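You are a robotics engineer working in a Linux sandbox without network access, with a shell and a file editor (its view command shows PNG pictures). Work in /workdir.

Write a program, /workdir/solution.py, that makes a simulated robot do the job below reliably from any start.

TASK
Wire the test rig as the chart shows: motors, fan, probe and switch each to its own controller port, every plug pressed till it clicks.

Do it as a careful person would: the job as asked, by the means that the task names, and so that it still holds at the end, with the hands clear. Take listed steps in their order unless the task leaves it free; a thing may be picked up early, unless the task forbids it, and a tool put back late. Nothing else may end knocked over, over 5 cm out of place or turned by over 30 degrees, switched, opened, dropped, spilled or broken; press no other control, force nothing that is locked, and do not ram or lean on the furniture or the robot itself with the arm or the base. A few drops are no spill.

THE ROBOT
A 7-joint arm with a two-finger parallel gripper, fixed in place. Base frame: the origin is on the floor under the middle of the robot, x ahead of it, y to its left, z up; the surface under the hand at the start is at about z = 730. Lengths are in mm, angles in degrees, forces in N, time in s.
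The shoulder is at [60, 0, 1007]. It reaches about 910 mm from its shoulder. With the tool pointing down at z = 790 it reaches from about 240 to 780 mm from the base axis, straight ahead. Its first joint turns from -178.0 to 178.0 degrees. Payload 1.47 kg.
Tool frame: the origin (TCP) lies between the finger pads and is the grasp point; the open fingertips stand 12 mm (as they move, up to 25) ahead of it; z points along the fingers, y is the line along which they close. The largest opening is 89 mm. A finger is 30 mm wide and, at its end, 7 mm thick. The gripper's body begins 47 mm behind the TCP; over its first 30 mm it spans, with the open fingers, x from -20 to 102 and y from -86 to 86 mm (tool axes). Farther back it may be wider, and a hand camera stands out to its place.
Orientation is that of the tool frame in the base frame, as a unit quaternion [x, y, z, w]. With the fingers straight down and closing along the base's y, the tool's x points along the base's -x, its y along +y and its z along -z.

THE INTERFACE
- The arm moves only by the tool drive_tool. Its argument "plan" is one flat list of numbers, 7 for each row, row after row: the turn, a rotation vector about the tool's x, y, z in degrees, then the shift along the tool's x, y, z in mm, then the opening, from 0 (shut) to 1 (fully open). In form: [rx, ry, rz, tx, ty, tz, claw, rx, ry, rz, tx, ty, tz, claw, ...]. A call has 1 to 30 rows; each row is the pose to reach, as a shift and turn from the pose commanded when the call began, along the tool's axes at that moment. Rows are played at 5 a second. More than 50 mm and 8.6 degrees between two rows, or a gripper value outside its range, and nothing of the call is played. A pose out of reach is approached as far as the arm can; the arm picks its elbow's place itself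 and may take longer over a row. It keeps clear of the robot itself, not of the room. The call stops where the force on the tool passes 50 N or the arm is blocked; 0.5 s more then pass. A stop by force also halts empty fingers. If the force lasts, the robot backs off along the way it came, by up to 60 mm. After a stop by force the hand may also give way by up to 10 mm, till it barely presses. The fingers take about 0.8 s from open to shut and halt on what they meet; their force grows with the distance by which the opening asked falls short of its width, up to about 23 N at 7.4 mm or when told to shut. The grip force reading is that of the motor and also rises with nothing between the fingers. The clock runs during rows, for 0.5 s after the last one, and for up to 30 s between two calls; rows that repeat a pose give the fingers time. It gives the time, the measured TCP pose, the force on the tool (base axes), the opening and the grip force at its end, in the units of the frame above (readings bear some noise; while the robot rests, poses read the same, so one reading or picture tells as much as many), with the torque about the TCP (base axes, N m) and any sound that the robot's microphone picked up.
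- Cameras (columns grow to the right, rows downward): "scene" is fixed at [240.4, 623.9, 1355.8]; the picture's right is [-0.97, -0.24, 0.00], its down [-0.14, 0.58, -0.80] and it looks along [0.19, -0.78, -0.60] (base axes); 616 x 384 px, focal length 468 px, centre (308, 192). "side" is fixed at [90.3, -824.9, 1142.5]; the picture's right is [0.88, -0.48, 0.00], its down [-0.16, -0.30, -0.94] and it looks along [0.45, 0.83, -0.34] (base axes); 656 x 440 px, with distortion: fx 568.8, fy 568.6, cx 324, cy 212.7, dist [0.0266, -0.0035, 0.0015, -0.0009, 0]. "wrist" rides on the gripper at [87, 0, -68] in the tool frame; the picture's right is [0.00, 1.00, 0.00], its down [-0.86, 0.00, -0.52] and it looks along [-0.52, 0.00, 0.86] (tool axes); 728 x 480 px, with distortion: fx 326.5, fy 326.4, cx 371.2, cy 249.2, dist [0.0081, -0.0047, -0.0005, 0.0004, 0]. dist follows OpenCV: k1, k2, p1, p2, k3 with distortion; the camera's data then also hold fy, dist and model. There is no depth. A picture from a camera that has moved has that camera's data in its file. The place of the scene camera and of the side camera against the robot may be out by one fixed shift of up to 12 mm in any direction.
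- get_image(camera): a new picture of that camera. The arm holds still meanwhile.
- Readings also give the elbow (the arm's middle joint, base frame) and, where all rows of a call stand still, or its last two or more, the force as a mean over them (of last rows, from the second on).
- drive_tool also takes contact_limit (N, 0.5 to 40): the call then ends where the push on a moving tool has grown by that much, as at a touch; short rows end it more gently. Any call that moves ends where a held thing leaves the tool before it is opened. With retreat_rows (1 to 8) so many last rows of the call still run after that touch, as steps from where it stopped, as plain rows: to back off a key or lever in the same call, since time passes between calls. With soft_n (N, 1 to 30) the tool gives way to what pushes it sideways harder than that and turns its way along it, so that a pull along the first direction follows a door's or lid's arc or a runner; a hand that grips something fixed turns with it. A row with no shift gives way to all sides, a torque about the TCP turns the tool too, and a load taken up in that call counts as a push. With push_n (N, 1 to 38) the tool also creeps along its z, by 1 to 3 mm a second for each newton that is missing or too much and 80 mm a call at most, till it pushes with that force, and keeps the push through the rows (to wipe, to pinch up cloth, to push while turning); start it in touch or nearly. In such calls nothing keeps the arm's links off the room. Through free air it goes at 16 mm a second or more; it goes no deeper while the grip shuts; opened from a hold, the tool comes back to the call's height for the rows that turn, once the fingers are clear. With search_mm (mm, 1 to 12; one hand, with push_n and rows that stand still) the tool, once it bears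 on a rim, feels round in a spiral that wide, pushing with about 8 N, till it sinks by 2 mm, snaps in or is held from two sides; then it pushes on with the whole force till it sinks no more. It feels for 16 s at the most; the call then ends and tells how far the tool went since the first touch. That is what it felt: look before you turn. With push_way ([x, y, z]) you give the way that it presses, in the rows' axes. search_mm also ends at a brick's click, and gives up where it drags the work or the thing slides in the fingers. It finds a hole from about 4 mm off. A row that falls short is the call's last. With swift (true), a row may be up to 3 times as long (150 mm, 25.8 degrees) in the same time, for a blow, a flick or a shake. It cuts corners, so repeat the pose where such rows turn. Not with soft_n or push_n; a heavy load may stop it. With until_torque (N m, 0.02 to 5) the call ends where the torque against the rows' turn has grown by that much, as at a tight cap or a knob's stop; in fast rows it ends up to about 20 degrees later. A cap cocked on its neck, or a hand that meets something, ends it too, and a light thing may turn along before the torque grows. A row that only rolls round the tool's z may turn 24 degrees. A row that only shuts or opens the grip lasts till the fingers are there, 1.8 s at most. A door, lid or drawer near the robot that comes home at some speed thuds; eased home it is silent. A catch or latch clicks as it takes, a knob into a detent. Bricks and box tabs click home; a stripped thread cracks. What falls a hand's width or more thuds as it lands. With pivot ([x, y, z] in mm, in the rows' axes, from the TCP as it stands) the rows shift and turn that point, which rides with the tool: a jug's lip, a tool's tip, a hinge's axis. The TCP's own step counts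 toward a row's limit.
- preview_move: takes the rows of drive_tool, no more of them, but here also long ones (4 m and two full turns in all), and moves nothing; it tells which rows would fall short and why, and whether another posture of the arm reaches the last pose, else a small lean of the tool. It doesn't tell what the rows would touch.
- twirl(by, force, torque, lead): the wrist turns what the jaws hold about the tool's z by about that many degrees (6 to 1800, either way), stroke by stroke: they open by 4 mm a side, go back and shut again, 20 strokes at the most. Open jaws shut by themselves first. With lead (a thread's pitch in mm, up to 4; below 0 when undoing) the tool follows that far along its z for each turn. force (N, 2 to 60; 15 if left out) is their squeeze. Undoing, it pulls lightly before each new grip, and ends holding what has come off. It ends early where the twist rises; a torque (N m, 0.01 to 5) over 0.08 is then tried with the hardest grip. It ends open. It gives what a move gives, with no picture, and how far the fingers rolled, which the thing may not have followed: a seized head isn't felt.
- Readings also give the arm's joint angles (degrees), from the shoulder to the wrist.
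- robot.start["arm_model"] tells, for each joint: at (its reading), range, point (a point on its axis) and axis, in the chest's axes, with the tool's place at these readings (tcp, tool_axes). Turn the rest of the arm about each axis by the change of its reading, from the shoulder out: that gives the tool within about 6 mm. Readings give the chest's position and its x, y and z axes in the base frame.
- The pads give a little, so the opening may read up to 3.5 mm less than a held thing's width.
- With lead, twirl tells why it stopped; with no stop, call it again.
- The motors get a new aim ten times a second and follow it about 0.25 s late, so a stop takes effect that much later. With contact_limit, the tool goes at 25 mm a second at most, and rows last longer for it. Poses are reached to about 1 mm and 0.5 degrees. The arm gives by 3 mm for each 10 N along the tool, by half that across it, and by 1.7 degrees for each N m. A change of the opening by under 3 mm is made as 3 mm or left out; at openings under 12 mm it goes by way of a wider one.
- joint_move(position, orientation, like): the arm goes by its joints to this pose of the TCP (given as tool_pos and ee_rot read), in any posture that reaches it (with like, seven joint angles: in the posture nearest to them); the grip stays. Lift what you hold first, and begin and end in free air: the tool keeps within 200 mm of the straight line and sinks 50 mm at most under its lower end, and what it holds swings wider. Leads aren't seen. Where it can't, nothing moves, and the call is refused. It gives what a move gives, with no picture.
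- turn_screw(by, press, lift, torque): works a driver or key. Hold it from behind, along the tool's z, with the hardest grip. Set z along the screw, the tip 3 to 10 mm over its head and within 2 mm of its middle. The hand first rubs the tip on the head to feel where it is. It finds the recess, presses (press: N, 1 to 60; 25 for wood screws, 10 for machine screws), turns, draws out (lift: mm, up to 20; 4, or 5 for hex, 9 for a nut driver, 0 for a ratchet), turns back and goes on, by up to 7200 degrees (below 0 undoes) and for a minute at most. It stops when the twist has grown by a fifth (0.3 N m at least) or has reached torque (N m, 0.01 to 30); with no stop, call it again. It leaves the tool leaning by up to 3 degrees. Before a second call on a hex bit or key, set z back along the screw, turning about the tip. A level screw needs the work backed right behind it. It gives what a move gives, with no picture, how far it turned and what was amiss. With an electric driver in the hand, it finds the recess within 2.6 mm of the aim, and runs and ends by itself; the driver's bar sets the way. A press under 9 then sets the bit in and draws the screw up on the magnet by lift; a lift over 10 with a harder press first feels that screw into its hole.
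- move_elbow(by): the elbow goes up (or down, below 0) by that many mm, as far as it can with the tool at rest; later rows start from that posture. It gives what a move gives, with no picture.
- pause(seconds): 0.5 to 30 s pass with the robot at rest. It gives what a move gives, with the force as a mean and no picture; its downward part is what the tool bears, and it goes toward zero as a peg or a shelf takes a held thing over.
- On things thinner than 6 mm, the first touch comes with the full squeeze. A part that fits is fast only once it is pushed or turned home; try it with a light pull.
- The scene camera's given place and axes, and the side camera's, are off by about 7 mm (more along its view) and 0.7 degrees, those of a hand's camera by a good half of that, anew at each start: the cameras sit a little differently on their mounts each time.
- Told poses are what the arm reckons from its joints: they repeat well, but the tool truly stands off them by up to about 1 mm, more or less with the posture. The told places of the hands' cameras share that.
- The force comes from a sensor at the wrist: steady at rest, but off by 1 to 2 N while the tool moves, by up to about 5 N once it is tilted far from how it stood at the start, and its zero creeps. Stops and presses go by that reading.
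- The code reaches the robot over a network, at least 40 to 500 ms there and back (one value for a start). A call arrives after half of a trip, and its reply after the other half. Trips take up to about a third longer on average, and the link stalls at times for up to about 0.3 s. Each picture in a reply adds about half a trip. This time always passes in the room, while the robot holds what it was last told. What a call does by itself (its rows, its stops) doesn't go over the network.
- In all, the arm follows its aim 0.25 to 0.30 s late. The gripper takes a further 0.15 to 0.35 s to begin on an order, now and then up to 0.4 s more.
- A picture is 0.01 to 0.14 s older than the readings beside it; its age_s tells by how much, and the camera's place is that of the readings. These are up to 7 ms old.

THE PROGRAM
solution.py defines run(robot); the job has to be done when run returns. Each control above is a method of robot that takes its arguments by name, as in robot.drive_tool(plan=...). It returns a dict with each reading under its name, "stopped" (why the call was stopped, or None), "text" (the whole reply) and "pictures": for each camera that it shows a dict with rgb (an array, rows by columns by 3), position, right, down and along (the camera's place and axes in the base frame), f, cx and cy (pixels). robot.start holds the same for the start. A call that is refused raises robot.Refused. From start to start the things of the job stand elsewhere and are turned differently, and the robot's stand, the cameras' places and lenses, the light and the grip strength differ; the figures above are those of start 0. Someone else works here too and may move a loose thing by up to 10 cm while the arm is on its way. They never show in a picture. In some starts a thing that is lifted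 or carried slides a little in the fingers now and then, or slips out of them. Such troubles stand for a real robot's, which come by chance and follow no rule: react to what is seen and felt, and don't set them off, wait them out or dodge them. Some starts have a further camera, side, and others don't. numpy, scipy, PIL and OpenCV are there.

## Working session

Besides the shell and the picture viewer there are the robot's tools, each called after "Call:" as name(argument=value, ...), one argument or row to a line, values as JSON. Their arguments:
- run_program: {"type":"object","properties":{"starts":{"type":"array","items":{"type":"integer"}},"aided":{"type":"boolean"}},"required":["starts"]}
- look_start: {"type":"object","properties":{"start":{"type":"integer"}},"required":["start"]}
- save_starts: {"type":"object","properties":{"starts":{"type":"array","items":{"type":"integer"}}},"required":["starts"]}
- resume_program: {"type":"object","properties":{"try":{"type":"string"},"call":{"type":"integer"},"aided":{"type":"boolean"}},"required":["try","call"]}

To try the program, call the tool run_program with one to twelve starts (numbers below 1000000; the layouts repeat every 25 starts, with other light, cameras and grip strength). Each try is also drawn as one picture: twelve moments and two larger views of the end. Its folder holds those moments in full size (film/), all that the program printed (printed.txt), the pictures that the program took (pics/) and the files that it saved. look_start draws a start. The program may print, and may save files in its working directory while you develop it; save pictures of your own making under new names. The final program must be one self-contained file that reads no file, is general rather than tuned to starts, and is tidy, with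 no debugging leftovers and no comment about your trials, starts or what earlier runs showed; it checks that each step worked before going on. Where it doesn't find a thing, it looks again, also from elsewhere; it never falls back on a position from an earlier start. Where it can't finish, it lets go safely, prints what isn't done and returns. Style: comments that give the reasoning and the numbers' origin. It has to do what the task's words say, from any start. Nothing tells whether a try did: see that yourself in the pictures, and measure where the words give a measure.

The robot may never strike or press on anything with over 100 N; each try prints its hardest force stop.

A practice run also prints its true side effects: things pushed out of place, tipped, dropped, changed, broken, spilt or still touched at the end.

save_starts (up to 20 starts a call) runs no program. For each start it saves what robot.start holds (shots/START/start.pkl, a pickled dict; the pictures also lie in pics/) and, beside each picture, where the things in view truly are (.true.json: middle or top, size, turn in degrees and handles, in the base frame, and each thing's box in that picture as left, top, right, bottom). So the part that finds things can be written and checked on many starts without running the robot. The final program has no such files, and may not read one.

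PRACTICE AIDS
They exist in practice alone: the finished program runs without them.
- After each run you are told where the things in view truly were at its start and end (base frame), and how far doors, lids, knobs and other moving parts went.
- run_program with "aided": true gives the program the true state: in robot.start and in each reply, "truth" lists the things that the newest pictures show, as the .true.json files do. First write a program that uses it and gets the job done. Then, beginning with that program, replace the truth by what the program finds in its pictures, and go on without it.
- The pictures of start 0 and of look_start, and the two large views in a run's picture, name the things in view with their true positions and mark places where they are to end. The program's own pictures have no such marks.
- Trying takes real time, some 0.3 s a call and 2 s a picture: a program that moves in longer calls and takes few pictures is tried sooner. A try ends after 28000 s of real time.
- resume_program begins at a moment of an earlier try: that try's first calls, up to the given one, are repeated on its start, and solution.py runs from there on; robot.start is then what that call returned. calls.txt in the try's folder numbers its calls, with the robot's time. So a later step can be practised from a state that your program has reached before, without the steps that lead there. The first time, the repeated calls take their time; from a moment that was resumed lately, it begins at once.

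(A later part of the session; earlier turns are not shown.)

```bash
cd /workdir && cat src/p4_plug.py
```

```text
# ---------------------------------------------------------------- the plugs

# The leads' red, green and blue as shares of their plugs' white.
COLOURS = {"black": (0.13, 0.12, 0.11), "red": (0.72, 0.17, 0.14), "blue": (0.2, 0.36, 0.7), "yellow": (0.94, 0.81, 0.18)}
BAND_EDGES = ((-9.5, 1), (-13.5, -1))       # along the plug frame's x, and the way to the white

# Spots on and around a plug's upper face: x and y in the plug frame. They keep
# near the middle line, since the band of a rolled plug looks slanted.
SPOTS = {
    "front": [(-6, -2), (-6, 2), (-3, -2.5), (-3, 2.5), (0, 0), (3, 0)],
    "band": [(-11.5, -1.5), (-11.5, 1.5)],
    "back": [(-15, -2), (-15, 2)],
    "left": [(-6, 12), (-2, 12), (4, 11)],
    "right": [(-6, -12), (-2, -12), (4, -11)],
    "ahead": [(12, -2), (12, 2)],
    "cable": [(x, y) for x in (-21, -25, -29) for y in (-2, 0, 2)],
    "flanks": [(x, y) for y in (-7, 7) for x in (-25, -29)],
}
SPOT_POINTS = np.array([(x, y, -5.0 * (part in ("cable", "flanks"))) for part in SPOTS for x, y in SPOTS[part]])
PARTS = dict(zip(SPOTS, np.split(np.arange(len(SPOT_POINTS)), np.cumsum([len(spots) for spots in SPOTS.values()]))))


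def likeness(samples):
    """How much the lightness at the SPOT_POINTS (first index) looks like a plug, 0 to 1:
    an even white head that stands out all round, a dark band, white, a cable."""
    light = {part: samples[index] for part, index in PARTS.items()}
    front, band = light["front"].min(0), light["band"].max(0)
    cable = light["cable"].reshape(3, 3, -1).min(1).max(0)
    terms = [(front - band) / 0.35,
             (light["back"].mean(0) - band + 0.08) / 0.22,
             (light["flanks"].reshape(2, 2, -1).mean(1).max(0) - cable) / 0.3,
             (front - light["front"].max(0) + 0.5) / 0.25]
    terms += [(front - light[side].mean(0) + 0.08) / 0.28 for side in ("left", "right", "ahead")]
    terms = np.clip(terms, 0.02, 1)
    return np.sqrt(terms[:4].prod(0) * terms[4:].mean(0) * np.sqrt(terms[4:].min(0)))


class Plug:
    """A plug's colour, shoulder point and axes."""

    def __init__(self, colour, p, axes):
        self.colour, self.p, self.axes, self.score = colour, p, axes, 0.0
        self.yaw = bearing(axes[:, 0])
        self.dip = -np.degrees(np.arcsin(axes[2, 0]))
        self.middle = self.point(-BODY_LENGTH / 2, 0, 0)
        # Past the diagonal of its section, shutting fingers roll it onto its narrow side.
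        self.on_side = abs(axes[2, 1]) * BODY_WIDTH > abs(axes[2, 2]) * BODY_HEIGHT

    def point(self, *local):
        return self.p + self.axes @ vec(*local)

    def moved(self, shift, turned=(0, 0, 0)):
        """Shifted and turned in the base frame."""
        return Plug(self.colour, self.p + shift, turn(turned) @ self.axes)

    def slid(self, along):
        return self.moved(along * self.axes[:, 0])

    def __repr__(self):  #dev
        roll = (np.degrees(np.arctan2(self.axes[2, 1], self.axes[2, 2])) + 90) % 180 - 90  #dev
        return f"<{self.colour} {self.middle} y{self.yaw:.0f} d{self.dip:.0f} r{roll:.0f} s{self.score:.2f}>"  #dev


def is_among(plug, others):
    return any(np.linalg.norm(plug.middle - other.middle) < 10 for other in others)


def likeness_at(view, tops, axes):
    """Likeness of plugs whose upper faces end at tops, and whether the view shows them."""
    pixels = view.project((SPOT_POINTS @ axes.T)[:, None] + tops)
    seen = view.clear(pixels[np.r_[PARTS["front"], PARTS["band"], PARTS["cable"]]], 1).all(0)
    return likeness(sample(view.light, pixels)), seen


def colour_of(views, plug):
    """Blur mixes the band with the white head and the cable with the ground, so what
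    counts is the way in which each of them differs from its surroundings."""
    fits = np.zeros(len(COLOURS))
    for view in views:
        toward = unit((view.position - plug.p) @ plug.axes * vec(0, 1, 1))
        near = toward / max(abs(toward[1:]) / vec(BODY_WIDTH, BODY_HEIGHT) * 2)
        points = [near + (x, 0, 0) for x in (-6, -4, -12, -11)]
        points += [np.cross((aside, 0, 0), toward) + (x, 0, 0) for aside in (0, -8, 8) for x in (-20, -22, -24)]
        rgb = sample(view.rgb, view.project(plug.p + np.array(points) @ plug.axes.T))
        rgb = rgb / (rgb[:2].mean(0) + 1)
        for seen, around in ((rgb[2:4].mean(0), np.ones(3)), (rgb[4:7].mean(0), np.median(rgb[7:], 0))):
            fits += [unit(colour - around) @ (seen - around) for colour in COLOURS.values()]
    return list(COLOURS)[fits.argmax()]


def spot_plugs(view, xs, ys, z):
    """Likely plugs on a plan of the level z with 1 mm cells: likeness, top, yaw.
    One that tilts away from the camera looks shorter."""
    (top, seen), (low, _) = (view.plan(view.light, xs, ys, level) for level in (z, z - BODY_HEIGHT / 2))
    top, low = (cv2.GaussianBlur(plan, (0, 0), 0.5) for plan in (top, low))
    both = np.r_[top.ravel(), low.ravel()]
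    seen[:32] = seen[-32:] = seen[:, :32] = seen[:, -32:] = False
    # Only white cells, lighter than the bench and with no colour, are worth the test.
    brightest = view.plan(view.rgb, xs, ys, z)[0].max(2)
    light = cv2.erode(top, np.ones((3, 3))) > np.minimum(cv2.blur(top, (61, 61)), np.median(top[seen]) + 0.3) + 0.08
    cells = np.flatnonzero(seen & light & (top > np.median(top[seen])) & (top > np.log(brightest + 20) - 0.3))
    best, best_yaw = np.zeros(top.size, np.float32), np.zeros(top.size)
    for length, yaw in product((1, 0.75), range(0, 360, 10)):
        x, y, below = np.round(SPOT_POINTS * (length, 1, 1) @ plug_axes(yaw).T).astype(int).T
        steps = x * len(ys) + y + top.size * (below < 0)
        score = likeness(both[steps[:, None] + cells]) * (0.6 + 0.4 * length)
        better = score > best[cells]
        best[cells[better]], best_yaw[cells[better]] = score[better], yaw
    best = cv2.GaussianBlur(best.reshape(top.shape), (0, 0), 0.7)
    peaks = np.argwhere((best > 0.3) & (best == cv2.dilate(best, np.ones((11, 11)))))
    return [(best[i, j], vec(xs[i], ys[j], z), best_yaw[i * len(ys) + j]) for i, j in peaks]


def plug_edges(plug):
    """Points on the edges of the one or two faces that are turned up, the ways to their
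    lighter sides, and their faces' normals. Other faces, in shade, match the wood."""
    body, nose = vec(0, BODY_WIDTH, BODY_HEIGHT) / 2, vec(0, NOSE_WIDTH[plug.colour], 6) / 2
    ahead, up, rows = vec(1, 0, 0), unit(plug.axes[2] * (0, 1, 1) + 1e-6), []
    for face in (vec(0, 0, 1), vec(0, 1, 0), vec(0, 0, -1), vec(0, -1, 0)):
        if up @ face < 0.3:
            continue
        across = np.cross(face, ahead)
        marks = [(x, t, body, way * ahead) for x, way in BAND_EDGES for t in np.linspace(-0.7, 0.7, 6)]
        marks += [(-BODY_LENGTH, t, body, ahead) for t in (-0.7, -0.5, 0.5, 0.7)]
        marks += [(NOSE_LENGTH, t, nose, -ahead) for t in np.linspace(-0.6, 0.6, 4)]
        for side in (-1, 1):
            if side * up @ across < 0.3:
                marks += [(x, side, body, -side * across) for x in np.linspace(-8, -1.5, 6)]
                marks += [(x, side, nose, -side * across) for x in np.linspace(2.5, 5.5, 3)]
        rows += [(x * ahead + (face + t * across) * size, lighter, face) for x, t, size, lighter in marks]
    return np.array(rows).swapaxes(0, 1)


def fit_plug(views, plug, spread):
    """Fit the plug's edges to the views. spread: how far it may be off ahead, aside and up,
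    and in roll, dip and yaw. Its score becomes the share of edge points that are met."""
    level, x = plug_axes(plug.yaw), np.zeros(6)

    def posed(x):
        return plug.moved(level @ x[:3], level @ x[3:])

    for reach, slide in ((2, 2.5), (1.5, 0), (1.2, 0)):
        now = posed(x)
        points, lighter, faces = plug_edges(now)
        found, visible = [], 0
        for view in views:
            toward = view.position - now.p
            facing = faces @ now.axes.T @ unit(toward) > 0.25
            P, across, normals = now.p + points[facing] @ now.axes.T, lighter[facing] @ now.axes.T, faces[facing] @ now.axes.T
            index, uv, normal = view.edges(P, across, normals, reach, int(slide * view.f[0] / np.linalg.norm(toward)))
            found.append((view, points[facing][index], uv, normal))
            visible += view.clear(view.project(P), 4).sum()

        def errors(x):
            at = posed(x)
            return np.concatenate([((view.project(at.p + local @ at.axes.T) - uv) * normal).sum(1)
                                   for view, local, uv, normal in found] + [x / spread])

        x = robust_fit(errors, x, 0.5, 3)
    fitted = posed(x)
    fitted.score = (abs(errors(x)[:-6]) < 0.7).sum() / max(visible, 20)
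    return fitted


def fit_rolled(views, middle, yaw, dip, spread):
    """The best fit over all rolls: a twisted cable leaves a plug lying on any edge."""
    best, colour = None, colour_of(views, Plug(None, middle, plug_axes(yaw, dip)).slid(BODY_LENGTH / 2))
    for roll in (0, 90, 30, -30, 60, -60):
        plug = fit_plug(views, Plug(colour, middle, plug_axes(yaw, dip, roll)).slid(BODY_LENGTH / 2), spread)
        if best is None or plug.score > best.score + 0.03:
            best = plug
        if best.score > 0.9 or (roll == 90 and best.score < 0.45):
            break
    best.colour = colour_of(views, best)
    return best


def place_plug(views, view, top, yaw, rig):
    """The plug that one view shows at top, with its height and dip from the other views;
    None if they do not bear it out. If no other shows it, it lies on what is under it."""
    ray = unit(top - view.position)
    tops = top + np.outer(BENCH_Z + np.arange(8.5, 110, 1.5) - top[2], ray / ray[2])
    afloat = np.minimum(0.03 * abs(tops[:, 2] - BODY_HEIGHT - rig.support(tops)), 0.3)
    options = []
    for slope in (0, 0.4, -0.4, 0.9, 1.8):
        # All these directions look the same in the first view.
        nose = unit(heading(yaw) + slope * ray)
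        axes = plug_axes(bearing(nose), -np.degrees(np.arcsin(nose[2])))
        scores, seen = np.array([likeness_at(other, tops, axes) for other in views]).swapaxes(0, 1)
        merit = gaussian_filter((np.maximum(scores - 0.3, -0.15) * seen).sum(0), 1) - afloat - 0.15 * (slope != 0)
        k = merit.argmax()
        showing = [other for other, ok in zip(views, seen[:, k] * (scores[:, k] > 0.15)) if ok]
        if merit[k] > 0.2 and len(showing) > (slope != 0):
            options.append((merit[k], Plug(None, tops[k] - axes[:, 2] * BODY_HEIGHT / 2, axes), showing))
    if not options:
        return None
    _, guess, showing = max(options, key=lambda option: option[0])
    spread = vec(6, 6, 6, 40, 40, 40) if len(showing) > 1 else vec(6, 6, 1, 30, 4, 40)
    plug = fit_rolled(showing, guess.middle, guess.yaw, guess.dip, spread)
    plug.views = len(showing)  #dev
    # On the controller and among the devices, much looks like a plug from one side.
    sure = len(showing) > 1 or not (among_devices(rig, plug.middle) or rig.support(plug.middle) > BENCH_Z + PLATE_TOP)
    return plug if sure and plug.score > 0.7 + 0.1 * among_devices(rig, plug.middle) else None


def among_devices(rig, p):
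    x, y, _ = rig.local(p)
    return x > 66 and abs(y) < 175


def find_plugs(views, rig, filled, xs, ys, z, everywhere=True):
    """The loose plugs that show on this part of the plan of the level z."""
    spots = [(*spot, view) for view in views for spot in spot_plugs(view, xs, ys, z)
             if everywhere or not among_devices(rig, spot[1])]
    standing = [Plug(None, rig.world(socket), plug_axes(0, 90)) for socket in filled]
    plugs = []
    for _, top, yaw, view in sorted(spots, key=lambda spot: among_devices(rig, spot[1]) - spot[0])[:12 * len(views) + 30]:
        ray = unit(top - view.position)
        if all(np.linalg.norm(np.cross(ray, plug.p + 5 * UP - top)) > 9 for plug in plugs):
            plug = place_plug(views, view, top, yaw, rig)
            if plug and not is_among(plug, plugs + standing):
                plugs.append(plug)
    return plugs


def refind_plug(view, plug):
    """The plug in one close view, at the height it is known to have; None if it is gone."""
    xs, ys = (c + np.arange(-65, 65.0) for c in plug.p[:2])
    spots = [spot for spot in spot_plugs(view, xs, ys, plug.p[2] + BODY_HEIGHT / 2)
             if abs(wrap(spot[2] - plug.yaw)) < 45 and np.linalg.norm(spot[1] - plug.p) < 30]
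    spots.sort(key=lambda spot: np.linalg.norm(spot[1] - plug.p) / spot[0])
    guesses = [Plug(None, top - BODY_HEIGHT / 2 * UP, plug_axes(yaw, plug.dip)) for _, top, yaw in spots[:3]]
    for guess in guesses + [plug]:
        found = fit_rolled([view], guess.middle, guess.yaw, plug.dip, vec(6, 6, 0.3, 30, 3, 40))
        log("  refind", found, (found.middle - plug.middle) @ plug_axes(plug.yaw))  #dev
        if found.colour == plug.colour and found.score > 0.55:
            return found
    return None


def band_place(view, face, nose, side, reach):
    """How far along the nose from face, a point on a held plug's near face, its shoulder
    is; None if no plug shows. In the hand's shade only the band stays distinct."""
    step = 0.1
    along = np.arange(-BODY_LENGTH - reach, reach, step) + 0.5
    points = face + along[:, None, None] * nose + np.linspace(-3.5, 3.5, 8)[:, None] * side
    profile = np.median(sample(view.light, view.project(points)), 1)
    body = along[:int((BODY_LENGTH - 2) / step)] + reach
    pattern = gaussian_filter(1.0 - ((body > BAND_EDGES[1][0]) & (body < BAND_EDGES[0][0])), 0.5 / step)
    windows = np.lib.stride_tricks.sliding_window_view(profile, len(body))
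    windows = windows - windows.mean(1, keepdims=True)
    # Correlation; the added grain keeps a blank stretch from matching.
    match = windows @ unit(pattern - pattern.mean()) / np.sqrt((windows ** 2 + 0.03 ** 2).sum(1))
    log("   band", round(match.argmax() * step - reach, 1), round(match.max(), 2))  #dev
    return match.argmax() * step - reach if match.max() > 0.7 else None


# ---------------------------------------------------------------- the cables

def bench_maps(views, rig):
    """Two plans of the bench: how much each cell looks like black cable, and its
    distance from anything that is not bare, seen wood."""
    black, odd, count = 0, 0, 0
    for view in views:
        plan, seen = view.plan(view.rgb, *rig.plan_axes(), BENCH_Z + 2)
        # Coloured cables are bright in one channel at least; black ones in none.
        ridge = cv2.morphologyEx(np.log(plan.max(2) + 20), cv2.MORPH_BLACKHAT, np.ones((9, 9)))
        light = cv2.GaussianBlur(np.log(plan.min(2) + 20), (0, 0), 1)
        marked = abs(light - cv2.blur(light, (21, 21))) > 0.2
        wood = cv2.blur(plan[..., 0] - 1.15 * plan[..., 2], (5, 5)) > 0
        black, odd, count = black + seen * np.minimum(ridge / 0.5, 1), odd + seen * (marked | ~wood), count + seen
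    bare = (count > 0) & (odd < 0.5 * count)
    return (np.where(count > 0, black / np.maximum(count, 1), 0.6),
            cv2.distanceTransform(bare.astype(np.uint8), cv2.DIST_L2, 3))


def on_plan(plan, rig, points):
    xs, ys = rig.plan_axes()
    return map_coordinates(plan, [points[..., 0] - xs[0], points[..., 1] - ys[0]], order=1)


def other_end(plug, others, black, rig):
    """The plug at the other end of a black lead that lies flat, or None. A beam of
    gently bending tracks follows the cable for the lead's length."""
    step, bends = 4.0, vec(-18, -9, -3, 0, 3, 9, 18)
    at, way, score = plug.point(-22, 0, 0)[None, :2], vec(plug.yaw + 180), vec(0)
    best = (0.62, None)     # least mean blackness along a true track
    for k in range(1, int((LEAD_LENGTH + 15) / step)):
        way = (way[:, None] + bends).ravel()
        at = np.repeat(at, len(bends), 0) + step * np.c_[np.cos(np.radians(way)), np.sin(np.radians(way))]
        score = (score[:, None] - (bends / 35) ** 2).ravel() + on_plan(black, rig, at)
        order = np.argsort(-score)
        cells = np.round(at[order] / 2) @ (1e6, 1e3) + np.round(way[order] % 360 / 12)
        kept = order[np.sort(np.unique(cells, return_index=True)[1])[:500]]
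        at, way, score = at[kept], way[kept], score[kept]
        for other in others if k * step > LEAD_LENGTH - 50 else []:
            arrived = (np.linalg.norm(at - other.point(-24, 0, 0)[:2], axis=1) < 5) & (abs(wrap(way - other.yaw)) < 45)
            if other is not plug and arrived.any() and score[arrived].max() / k > best[0]:
                best = (score[arrived].max() / k, other)
    log("   trace", plug, best)  #dev
    return best[1]


def twin_of(plug, others):
    """A lead that is folded in two has its plugs side by side, about 45 mm apart."""
    return next((other for other in others if other is not plug and np.linalg.norm(other.p - plug.p) < 65
                 and abs(wrap(other.yaw - plug.yaw)) < 20), None)
```

```bash
cd /workdir && cat src/p5_room.py src/p6_insert.py
```

```text
# ---------------------------------------------------------------- room for the hand

def block(xs, ys, zs, spacing=12):
    """Points through a box, at most so far apart."""
    spans = [np.linspace(a, b, int(np.ceil((b - a) / spacing)) + 1) for a, b in (xs, ys, zs)]
    return np.stack(np.meshgrid(*spans), -1).reshape(-1, 3)


# The hand without its fingers, measured in the room cameras' pictures.
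HAND = np.vstack([
    block((-20, 20), (-65, 65), (-93, -47)),        # linkage and body
    block((-59, -36), (-18, 18), (-135, -93)),      # box under the hand
    block((78, 113), (-14, 14), (-90, -64)),        # camera
    block((-42, 42), (-42, 42), (-260, -136))])     # wrist
TIPS = 25.0     # the nearly shut fingers end so far ahead of the TCP
FINGER = block((-15, 15), (0, 7), (-47, TIPS))
GRASP_OPENING = 30.0        # leaves 8 mm beside a plug


def obstacles(rig, standing=(), lying=()):
    """Boxes in the rig's frame: x from, x to, y from, y to, top. standing are the
    sockets that hold a plug, lying are loose plugs."""
    boxes = [(-50, 180, -172, 172, PLATE_TOP), (-33, 19, -100, 100, CONTROLLER_TOP), (104, 180, -162, 162, 32),
             (-20, 6, -118, 118, 19),                                    # the controller's ears
             (-400, 400, 345, 900, 45), (-400, 400, -900, -470, 45)]     # other people's things
    boxes += [(104, 165, sy - 21, sy + 21, 54) for _, _, (_, sy, sz) in WIRING.values() if sz > 54]     # motors
    boxes += [(sx - 5, sx + 5, sy - 7, sy + 7, sz + 22) for sx, sy, sz in standing]
    return boxes + [(x - 8, x + 8, y - 8, y + 8, z + 5) for x, y, z in (rig.local(plug.point(-5, 0, 0)) for plug in lying)]


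def height_over(rig, points, boxes, margin=3):
    """How high the points are over what is under them or within the margin beside them."""
    x, y, z = np.moveaxis(rig.local(points), -1, 0)
    floor = np.zeros(x.shape)
    for x0, x1, y0, y1, top in boxes:
        floor = np.maximum(floor, top * ((x > x0 - margin) & (x < x1 + margin) & (y > y0 - margin) & (y < y1 + margin)))
    return z - floor


def clearance(rig, p, R, boxes, opening=GRASP_OPENING, margin=3):
    """Least gap between the hand and the things under it, or the chart."""
    finger = FINGER + vec(0, opening / 2, 0)
    points = p + np.vstack([HAND, finger, finger * vec(1, -1, 1)]) @ R.T
    x, y, z = rig.local(points).T
    # The chart leans back from a foot 200 mm behind the ports; askew, its ends come nearer.
    chart = 200 - 0.2 * np.minimum(abs(y), 280) + 0.35 * z - x
    return min(height_over(rig, points, boxes, margin).min(), np.where((abs(y) < 290) & (z < 330), chart, np.inf).min())


def headroom(rig, p, R):
    """Margin for quick moves: 50 mm from anything solid. The leads arch up to 220 mm
    over the rig, but they yield, so that counts less."""
    x, y, z = rig.local(p + np.vstack([HAND[::3], FINGER]) @ R.T).T
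    return min((z - 220 * ((x > -50) & (abs(y) < 200))).min() / 3, clearance(rig, p, R, obstacles(rig)) - 50)


def view_pose(target, distance, yaw, lean):
    """Tool pose that shows the target in the middle of the part of the picture which
    the fingers leave free. With lean 19 the camera is right above it."""
    R = hand_axes(plug_axes(yaw), lean)
    return target - R @ (CAMERA + distance * vec(-np.sin(np.radians(19)), 0, np.cos(np.radians(19)))), R


# A plug lies flat but goes in nose down, so one grip has to serve both. The hand
# leans 62 degrees when it picks, which lets the box under it clear the rig's plate,
# and then stands 28 degrees from upright, which keeps the camera off the rig.
LEAN = 62.0
HEEL = vec(-15, 0, TIPS)    # the finger's corner that is lowest at the pick
HEEL_GAP = 0.6              # between that corner and the bench as the fingers shut
GRIP_AXES = hand_axes(np.eye(3), LEAN).T        # a held plug's nose, side and top in the tool's frame


def is_port(socket):
    return socket[0] == 0


def heel_range(socket):
    """How far behind a plug's shoulder the heels may be: least, best, most. The fingers'
    other corner is 14 mm further ahead and must stay off the controller, whose rims stand
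    2 mm high; the devices' sockets stand free. The body ends 16 mm behind the shoulder."""
    return (12.6, 13.5, 14.6) if is_port(socket) else (9.3, 11.5, 14.0)


class Grip:
    """How a plug sits in the fingers: the heels are so far behind its shoulder, and by gap
    over the face that it lay on."""

    def __init__(self, behind, on_side, gap=HEEL_GAP):
        self.behind, self.on_side, self.gap = behind, on_side, gap
        self.width, self.height = (BODY_HEIGHT, BODY_WIDTH) if on_side else (BODY_WIDTH, BODY_HEIGHT)
        self.shoulder = HEEL + GRIP_AXES @ vec(behind, 0, self.height / 2 - gap)

    def measured(self, view, reach):
        """The grip that the view shows, within reach mm of this one; None if no plug shows."""
        p, R = view.picture["tcp"], view.picture["tool"]
        nose, side, top = (R @ GRIP_AXES).T
        shift = band_place(view, p + R @ self.shoulder + top * self.height / 2, nose, side, reach)
        return None if shift is None else Grip(self.behind + shift, self.on_side, self.gap)

    def facings(self):
        """Where the camera may be from the socket, in degrees from the rig's x: the mouths
        are long in y, and toward the chart there is no room."""
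        return (90, -90) if self.on_side else (180,)

    def seat_pose(self, rig, socket, facing):
        R = plug_axes(rig.yaw + facing, 90) @ GRIP_AXES.T
        return rig.world(socket) - R @ self.shoulder, R


def pick_pose(rig, plug, behind):
    """The fingers' heels just off the ground, so far behind the plug's shoulder."""
    R = hand_axes(plug_axes(plug.yaw), LEAN)
    heel = plug.p - behind * heading(plug.yaw)
    return vec(heel[0], heel[1], rig.support(plug.middle) + HEEL_GAP) - R @ HEEL, R


def lift_of(rig, plug):
    """How far its cable holds the part that the fingers take off the ground."""
    return plug.point(-12, 0, 0)[2] - rig.support(plug.middle) - (BODY_WIDTH if plug.on_side else BODY_HEIGHT) / 2


class Pinch:
    """A grip from above, so far along a plug from its middle: on its body where there
    is room beside that, else on its nose or on the cable behind it."""

    def __init__(self, p, R, opening, along):
        self.p, self.R, self.opening, self.along = p, R, opening, along

    def flipped(self):
        return Pinch(self.p, self.R @ turn([0, 0, 180]), self.opening, self.along)


def pinches(rig, plug, boxes, scatter):
    """The pinches that fit around a plug, best first. scatter stirs up their order."""
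    stations = np.arange(-50, 15.0, 2)
    on_cable, on_body = np.maximum(0, -14 - stations), abs(stations) <= BODY_LENGTH / 2
    across = (BODY_WIDTH * abs(plug.axes[2, 2]) + BODY_HEIGHT * abs(plug.axes[2, 1])) / 2
    # Behind its thick end the cable may bend away or sag, down to the ground.
    half = np.select([on_body, stations > 0], [max(across, 5), 6], 2.5 + 0.22 * on_cable)
    line = plug.middle + np.outer(stations, plug.axes[:, 0])
    line[:, 2] = np.maximum(line[:, 2] - 0.3 * on_cable, rig.support(line) + 1.75)
    along, aside = np.mgrid[-36:19:3, -6:7:2].reshape(2, -1)
    by_body = abs(along) <= 15
    noise, options = np.random.default_rng(int(100 * scatter)), []
    for tilt, skew, opening in product({0, np.clip(plug.dip, -20, 40) * (abs(plug.dip) > 8)}, (0, -20, 20), (30, 24, 18, 13)):
        R = hand_axes(plug_axes(plug.yaw + skew, tilt), 0)
        tips = plug.middle + np.outer(along, plug.axes[:, 0]) + np.outer(aside, R[:, 1])
        # On the body the tips stay 4 mm off the ground, so that other cables pass under them.
        tips[:, 2] = np.where(by_body, np.maximum(tips[:, 2] - 6, rig.support(plug.middle) + 3.8), tips[:, 2] - 14)
        swept = tips[:, None] + block((-15, 15), (-opening / 2 - 7, opening / 2 + 7), (0, 0), 6) @ R.T
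        tight, roomy = (np.minimum(height_over(rig, swept, boxes, margin).min(1), 0) for margin in (1.5, 4))
        tips[:, 2] -= tight
        x, y, z = np.moveaxis((line - tips[:, None]) @ R, -1, 0)
        gap = np.where(abs(x) < 17, opening / 2 - abs(y) - half, np.inf).min(1)
        # How deep the best held 6 mm of the lead lie between the pads.
        bite = np.sort(np.where(abs(x) < 14, 3 * on_body - z, -np.inf), 1)[:, -3]
        merit = (np.minimum(bite, 4) + np.minimum(gap, 5) + 3 * by_body + 2 * (roomy > tight - 1)
                 - 0.06 * abs(along) - 0.05 * abs(skew) - 0.08 * abs(tilt - plug.dip) - 0.1 * abs(aside))
        merit += scatter * noise.normal(size=len(merit))
        options += [(merit[k], Pinch(tips[k] - TIPS * R[:, 2], R, opening, along[k]))
                    for k in np.flatnonzero((bite > 1.2) & (gap > 1))]
    return [pinch for _, pinch in sorted(options, key=lambda option: -option[0])]


def carry_poses(pick, seat, top):
    """From over the pick to over the seat at the height top: nose down, then about. The
    plug draws near before it rises far, since its lead may be fast at the other end."""
    start, yaw = pick[0] + 45 * UP, bearing(pick[1][:, 2])
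    about = wrap(bearing(seat[1][:, 0]) - yaw)
    turns = max(2, int(np.ceil(abs(about) / 50)))
    steps = [(0, 0, 0, 0), (0.12, 0.25, 45, 0), (0.28, 0.5, 90, 0)]
    steps += [(0.28 + 0.72 * k / turns, min(1, 0.5 + k / turns), 90, about * k / turns) for k in range(1, turns + 1)]
    return [(vec(*(start + (seat[0] - start) * along)[:2], start[2] + (top - start[2]) * up),
             hand_axes(plug_axes(yaw + turned, dip), LEAN)) for along, up, dip, turned in steps]


# ---------------------------------------------------------------- into a socket

# Tries at a socket, in mm toward the camera and across. The mouth takes an error of
# 1 mm; along the camera's line of sight the plug's place is the less certain.
PECKS = [(0, 0), (-1.5, 0), (1.5, 0), (-3, 0), (0, 1.3), (0, -1.3), (3, 0), (-4.5, 0),
         (-1.5, 1.3), (-1.5, -1.3), (1.5, 1.3), (1.5, -1.3), (4.5, 0), (-6, 0)]
ON_RIM = (0, 3.2)
TOUCH, PUSH = 5.0, 19.0     # N; a plug clicks at about 14 and slides in the fingers at about 22


class Insertion:
    """Feeling a held plug into its socket. A hard push on the rim would turn it in the
    fingers, so it first touches lightly: the mouth lets it 1.2 mm deeper than the rim."""

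    def __init__(self, arm, seat, R):
        self.arm, self.seat, self.R = arm, seat, R
        self.heard = len(arm.sounds)
        self.line, self.rest = seat, arm.force[2]

    def clicked(self):
        return self.arm.sounds[self.heard:][-1:] == ["snap"]

    def depth(self):
        """Of the nose under the rim."""
        return NOSE_LENGTH - (self.arm.p[2] - self.seat[2])

    def beside(self, toward, across):
        _, side, top = (self.R @ GRIP_AXES).T
        return self.seat + toward * top + across * side

    def back_off(self, depth):
        for _ in range(4):
            if self.depth() > depth + 0.8 and not self.clicked():
                self.arm.move(vec(*self.line[:2], self.arm.p[2] + self.depth() - depth), self.R, step=3)

    def sink(self, force, step):
        """Down till the push is that hard. The tool is steered back onto the line at
        every step, because the arm drifts sideways under load."""
        arm = self.arm
        for _ in range(14):
            if self.clicked() or arm.force[2] - self.rest > force or self.depth() > NOSE_LENGTH + 3:
                break
            arm.move(vec(*(self.line + 0.3 * (arm.p - self.line))[:2], arm.p[2] - step), self.R, hold=1)
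            log("   press", (arm.p - self.line)[:2], "depth %.1f push %.1f" % (self.depth(), arm.force[2] - self.rest), arm.sounds[self.heard:])  #dev
        return self.depth()

    def touch(self, offset, start):
        """The depth at which the nose bears on something, so far beside the seat."""
        self.back_off(start)
        self.line = self.beside(*offset)
        for _ in range(3):
            if not self.clicked():
                self.arm.move(self.line + (NOSE_LENGTH - start) * UP, self.R, hold=1)
            if np.linalg.norm((self.arm.p - self.line)[:2]) < 0.5:
                break
        depth = self.sink(TOUCH, 1.5)
        log("  touch", offset, "depth %.1f push %.1f" % (depth, self.arm.force[2] - self.rest))  #dev
        return depth

    def wipe(self, way):
        """A cable lies on the mouth: the nose pushes it off, just over the rim."""
        log("  WIPE", way)  #dev
        self.back_off(-8)
        for offset, height, step in ((way, 8, 5), (way, 1, 2), (-way, 1, 3), (-way, 8, 5)):
            self.line = self.beside(*offset)
            self.arm.move(self.line + (NOSE_LENGTH + height) * UP, self.R, step=step, contact_limit=3)

    def run(self):
        """True if the plug clicked."""
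        wipes, rim, pushes = [vec(-11, 0), vec(0, 9)], None, 0
        for offset in PECKS:
            while rim is None:
                rim = self.touch(ON_RIM, -2.5)
                if rim < -2 and wipes:
                    self.wipe(wipes.pop(0))
                    rim = None
            if not -2 < rim < 3.5 or self.arm.opening < 8 or self.clicked():
                break       # the plug does not sit in the fingers as it did
            if self.touch(offset, rim - 2) > rim + 0.6:
                if self.sink(PUSH, 2) > rim + 2:
                    self.sink(PUSH + 7, 2)      # it is in, and the socket keeps it straight
                rim, pushes = None, pushes + 1
            if self.clicked() or pushes == 3:
                break
        self.back_off(-3)
        log("  insertion", self.clicked(), offset, pushes)  #dev
        return self.clicked()
```

```bash
cd /workdir && sed -n 1,290p src/p7_job.py
```

```text
# ---------------------------------------------------------------- the job

NEUTRAL = vec(0, -20, 0, 125, 0, 55, 0)     # hand high over the bench's front, every joint free

# Rig-frame target, distance, yaw and lean of the views that calibrate the camera:
# two far apart for its turn, three from around for its shift.
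CALIBRATION = [((60, 190, 5), 340, 0, 28), ((60, -190, 5), 340, 0, 28), ((40, 0, 25), 270, -80, 5),
               ((40, 0, 25), 270, 80, 5), ((40, 0, 25), 270, 160, -10)]

# Rig-frame target, distance and lean of the views that cover the leads' reach.
OVERVIEW = [((-20, -20, 5), 400, 19), ((100, -230, 5), 390, 32), ((100, 200, 5), 390, 32),
            ((-135, 140, 5), 320, 12), ((-135, -180, 5), 320, 12)]

# For a plug that those do not show: nearer views, row by row.
SEARCH = [((x, y, 5), 330 if x > -100 and abs(y) < 250 else 270, 19)
          for x, way in ((-190, 1), (-60, -1), (90, 1)) for y in (-300, -130, 40, 210)[::way]]


# Along the row of ports, so that one side of each port is still free. The probe and
# the fan come before the ports in front of them, over which the camera has to hang.
ORDER = ["height probe", "end switch", "cooling fan", "extruder motor", "gantry motor", "bed motor"]
ATTEMPTS = 10       # steps and tries for one plug
TAUT = 393.0        # from a socket to the middle of the lead's other plug; 400 pulls with 1 N


def holding(arm):
    """Whether the shut fingers have something between them; a cable reads 2 to 3 mm."""
    return arm.claw == 0 and arm.opening > 1


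class Job:
    def __init__(self, robot):
        self.arm = Arm(robot)
        self.kinematics = self.arm.kinematics
        self.rig, self.mount, self.gain = None, np.zeros(6), np.ones(3)
        self.filled = []        # sockets whose plug has clicked
        self.plugs, self.black, self.room = [], None, None
        self.stale = True       # whether those three need a new look
        self.rest = []          # black plugs that are not of the lead in hand
        self.spots = []         # where the plug in hand has been laid so far
        self.pops = 0           # pulled-out plugs that have been looked for

    # ------------------------------------------------------------ moving and looking

    def sweep_gap(self, a, b):
        """Least margin of the hand, the elbow and the robot's own foot on the way
        between two postures, unless that at an end is as small."""
        gaps = []
        for t in np.linspace(0, 1, 12):
            p, R, points, _ = self.kinematics.forward(a + (b - a) * t)
            over = headroom(self.rig, p, R) if self.rig else p[2] - BENCH_Z - 180
            gaps.append(min(over, points[3, 2] - BENCH_Z - 200, np.hypot(*p[:2]) - 200))
        return min(gaps) - min(gaps[0], gaps[-1], 0)

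    def routes(self, goal):
        """Ways to a posture, the simplest first."""
        def raised(q, by):
            p, R = self.kinematics.forward(q)[:2]
            higher = self.kinematics.inverse(p + by * UP, R, q)
            return q if higher is None else higher

        yield [goal]
        for by in (120, 220):
            a, b = raised(self.arm.q, by), raised(goal, by)
            # With the upper arm upright, the elbow changes sides without the hand dipping.
            upright = (a + b) / 2 * vec(1, 0, 1, 0, 1, 0, 1) + vec(0, -10, 0, 120, 0, 60, 0)
            for vias in ([b], [a], [upright], [NEUTRAL], [a, b], [NEUTRAL, b], [a, NEUTRAL], [a, upright, b], [a, NEUTRAL, b]):
                yield vias + [goal]

    def travel(self, goal):
        """The empty hand to a posture, high enough over everything."""
        best = (-np.inf, None)
        for route in self.routes(goal):
            gap = min(self.sweep_gap(a, b) for a, b in zip([self.arm.q] + route, route))
            if gap > best[0]:
                best = (gap, route)
            if gap > -8:
                break
        log("travel", len(best[1]), round(best[0]))  #dev
        for q in best[1]:
            self.arm.swing(q)

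    def view(self):
        return View(self.arm.picture(), self.mount, self.gain)

    def look(self, target, distance, yaw=0, lean=19):
        """A view of the target, with another lean if need be; None if out of reach."""
        for change in (0, -12, 12, -24):
            chain = self.kinematics.postures([view_pose(target, distance, yaw, lean + change)], self.arm.q)[0]
            if chain:
                self.travel(chain[0])
                return self.view()
        return None

    def survey(self):
        """Find the rig, and calibrate the hand camera on it."""
        self.arm.grip(0)
        for x, y, distance in ((560, 0, 400), (480, 120, 430), (480, -120, 430), (660, 0, 400)):
            view = self.look(vec(x, y, BENCH_Z), distance)
            rig = view and find_rig(view)
            if rig is None:
                continue
            rig, _, error = calibrate([view], rig)
            if error < 0.7:
                views = [self.look(rig.world(target), distance, rig.yaw + yaw, lean)
                         for target, distance, yaw, lean in CALIBRATION]
                rig, mount, error = calibrate([view] + [v for v in views if v], rig)
                log("rig", rig.origin, rig.yaw, mount, error)  #dev
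                if error < 0.7:
                    self.rig, self.mount, self.gain = rig, mount, white_balance(view, rig)
                    return
        raise Trouble("the rig was not found")

    def overview(self, misses=0):
        """Find the loose plugs. Each time that one was missed, look harder and from other places."""
        rig = self.rig
        self.arm.grip(0)
        aside = 45 * heading(137 * misses) * (misses > 1)
        views = [self.look(rig.world(target) + aside, distance, rig.yaw, lean)
                 for target, distance, lean in (SEARCH if misses else OVERVIEW)]
        views = [view for view in views if view]
        if self.arm.sounds.count("pop") > self.pops:
            # A black cable can pass for a mouth in one view, but not in two.
            self.filled = [socket for socket in self.filled if sum(mouth_shows(view, rig, socket) for view in views) < 2]
        self.pops = self.arm.sounds.count("pop")
        xs, ys = rig.plan_axes()
        level = BENCH_Z + BODY_HEIGHT + 30 * (misses % 3 == 2)
        self.plugs = find_plugs(views, rig, self.filled, xs[:-110], ys, level, everywhere=misses > 0)
        self.black, self.room = bench_maps(views, rig)
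        self.stale = False
        log("SEEN", misses, "".join(sorted(plug.colour[2] for plug in self.plugs)), len(self.filled))  #dev
        for plug in self.plugs: log("  plug", plug, self.rig.local(plug.middle), plug.views)  #dev

    def inspect(self, plug):
        """The plug as three near views show it; the hand keeps above the cables."""
        self.arm.grip(0)
        yaw, distance = bearing(plug.p) / 2, 250 if self.rig.support(plug.middle) == BENCH_Z else 320
        views = [self.look(plug.middle + plug_axes(yaw) @ aside, distance, yaw) for aside in ((-45, 55, 0), (-45, -55, 0), (35, 0, 0))]
        xs, ys = (c + np.arange(-130, 130.0) for c in plug.p[:2])
        near = find_plugs([view for view in views if view], self.rig, self.filled, xs, ys, plug.p[2] + BODY_HEIGHT / 2)
        near = [found for found in near if not is_among(found, self.others(plug))]
        self.plugs = self.others(plug) + near
        found = min((found for found in near if found.colour == plug.colour),
                    key=lambda found: np.linalg.norm(found.middle - plug.middle), default=None)
        if found is None:
            raise Trouble(f"the {plug.colour} plug does not show from near")
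        log("  INSPECT", found, self.rig.local(found.middle), found.views, "moved", found.middle - plug.middle)  #dev
        return found

    def approach(self, plug, posture, pose, height):
        """Come down to so high over the plug's grasp pose, and return how it lies now:
        someone may have moved it, and the hand may push its cable on the way."""
        arm = self.arm
        arm.grip(GRASP_OPENING)
        self.travel(posture)
        found = refind_plug(self.view(), plug)
        if found is None:
            raise Trouble(f"the {plug.colour} plug is no longer where it was")
        p, R = pose(found)
        if not arm.move(p + 60 * UP, R, step=20, contact_limit=8) or not arm.move(p + height * UP, R, step=5, contact_limit=8):
            raise Awkward(f"something is in the hand's way over the {plug.colour} plug")
        return refind_plug(self.view(), found) or found

    def others(self, plug):
        return [other for other in self.plugs if not is_among(other, [plug])]

    def boxes(self, plug):
        return obstacles(self.rig, self.filled, self.others(plug))

    # ------------------------------------------------------------ planning

    def carries(self, pick, grip, socket):
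        """For each way in which the gripped plug can enter the socket: the camera's
        side, and the poses from over the pick to the seat."""
        for facing in grip.facings():
            seat = grip.seat_pose(self.rig, socket, facing)
            if clearance(self.rig, *seat, obstacles(self.rig, self.filled), grip.width) > -1:
                # To a port the way is free; to a device it leads over the arched leads.
                top = seat[0][2] + 75 if is_port(socket) else BENCH_Z + 240
                yield facing, [*carry_poses(pick, seat, top), seat]

    def route(self, plug, socket):
        """The posture over the plug from which it can be picked as it lies and brought
        to the socket, or None."""
        grip = Grip(heel_range(socket)[1], plug.on_side)
        pick = pick_pose(self.rig, plug, grip.behind)
        flat = -9 < plug.dip < 20 and lift_of(self.rig, plug) < 5.5 and self.rig.support(plug.middle) <= BENCH_Z + PLATE_TOP
        if not flat or clearance(self.rig, *pick, self.boxes(plug)) < 0:
            return None
        options = [self.kinematics.postures([(pick[0] + 110 * UP, pick[1]), pick, *poses], self.arm.q, key=1)
                   for _, poses in self.carries(pick, grip, socket)]
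        chain = min(options, key=lambda option: option[1], default=[None])[0]
        return chain and chain[0]

    def free_spots(self, plug, socket, anchor):
        """Places on bare bench from which the plug can be picked, with its cable trailing
        straight back: to the anchor, if its other end is plugged in."""
        rig, options = self.rig, []
        behind = rig.world(anchor) if anchor else plug.point(-200, 0, 0)
        empty = [port[1] for _, port, _ in WIRING.values() if port not in self.filled]
        for x, y in np.mgrid[-230:-69:20, -350:276:25].reshape(2, -1).T:
            p = rig.world((x, y, BODY_HEIGHT / 2))
            reach, way = np.hypot(*(p - behind)[:2]), np.linalg.norm(p - plug.p)
            if way < 30 or not ((250 < reach < 345) if anchor else (200 < reach < 450)):
                continue
            # A place that has been tried is not tried again soon.
            cost = sum(max(0, 3 - np.linalg.norm(p - tried) / 30) for tried in self.spots)
            if anchor:
                # The cable keeps the bend that it gets at the port, so it should not lean over empty ones.
                cost += abs(reach - 315) / 40 + way / 500 + any((port - anchor[1]) * (y - anchor[1]) > 0 for port in empty)
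            else:
                cost += way / 150
            for bend in range(-45, 46, 15):
                spot = Plug(plug.colour, p, plug_axes(bearing(p - behind) + bend))
                room = min(on_plan(self.room, rig, np.array([spot.point(-5, 0, 0), spot.point(-22, 0, 0)])))
                # The wrist bends most for a plug that heads toward the robot.
                strain = 1.5 * np.cos(np.radians(spot.yaw - bearing(p))) ** 2
                options.append((cost + abs(bend) / 25 + max(0, 28 - room) / 4 + strain, spot))
        options.sort(key=lambda option: option[0])
        return (spot for _, spot in options[:120] if self.route(spot, socket) is not None)

    def pinches(self, plug, scatter):
        """The best pinch that leaves the hand room, for the camera at the nose and at the cable."""
        boxes = self.boxes(plug)
        options = pinches(self.rig, plug, boxes, scatter)[:150]
        ways = (options, map(Pinch.flipped, options))
        return [pinch for way in ways for pinch in islice(
            (pinch for pinch in way if clearance(self.rig, pinch.p, pinch.R, boxes, pinch.opening, 1) > -0.5), 1)]

    def lay_poses(self, plug, pinch, spot, anchor):
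        """From over the pinch out to the front of the rig, on to over the spot, as far
        out as the lead reaches, and down."""
        x, y, _ = self.rig.local(pinch.p)
        high = max(pinch.p[2] + 25, BENCH_Z + (120 if x > -70 else 80))
        out, end = self.rig.world((min(x, -100), y, 0)), spot.middle + pinch.along * spot.axes[:, 0]
        yaw = bearing(pinch.R[:, 0])
        about = wrap(spot.yaw + 180 * (abs(wrap(yaw - plug.yaw)) > 90) - yaw)
        far = end
        if anchor:
            behind = self.rig.world(anchor)
            far = behind + (TAUT + pinch.along) * heading(bearing(end - behind))
        stations = [(out + (end - out) * k / 3, high, (k + 1) / 4) for k in range(4)]
        stations += [(far, BENCH_Z + 80, 1), (end, BENCH_Z + TIPS, 1)]
        return ([(vec(*pinch.p[:2], z), pinch.R) for z in (pinch.p[2] + 110, pinch.p[2], high)]
                + [(vec(*p[:2], z), hand_axes(plug_axes(yaw + about * turned), 0)) for p, z, turned in stations])

    # ------------------------------------------------------------ laying a plug out

    def lay_plan(self, plug, options, socket, anchor):
        """The best spot that one of these pinches can bring the plug to: the spot, the
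        pinch and its postures."""
        for spot in islice(self.free_spots(plug, socket, anchor), 15):
            plans = [(*self.kinematics.postures(self.lay_poses(plug, pinch, spot, anchor), self.arm.q, key=1), pinch) for pinch in options]
            chain, _, pinch = min(plans, key=lambda plan: plan[1])
            if chain:
                self.spots.append(spot.p)
                return spot, pinch, chain
        raise Trouble(f"found no way to lay the {plug.colour} plug out")

    def lead(self, pose, posture):
        """Straight on with a lead in the fingers, feeling for a snag."""
        arm = self.arm
        arm.move(*pose, step=15, contact_limit=5)
        if arm.touched:
            raise Trouble("a lead has snagged")
        if abs(arm.q - posture).max() > 40 or np.linalg.norm(arm.p - pose[0]) > 10:
            arm.swing(posture)

    def lay_out(self, plug, socket, anchor, scatter):
        """Take the plug from above, lay it where it can be picked, and return about how it lies."""
        arm = self.arm
        options = self.pinches(plug, scatter)
        if not options:
            return self.draw_off(plug)
        spot, planned, chain = self.lay_plan(plug, options, socket, anchor)
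        log("LAY", plug, self.rig.local(plug.middle), "along", planned.along, "op", planned.opening, "->", round(spot.yaw), self.rig.local(spot.middle))  #dev

        def pinch_at(found):
            if np.linalg.norm(found.p - plug.p) < 1.5:
                return planned
            for pinch in self.pinches(found, scatter):
                if pinch.R[:, 0] @ planned.R[:, 0] > 0:
                    return pinch
            raise Awkward(f"the {plug.colour} plug has moved out of the fingers' way")

        self.plugs = self.others(plug)
        found = self.approach(plug, chain[0], lambda found: (pinch_at(found).p, pinch_at(found).R), 35)
        pinch = pinch_at(found)
```

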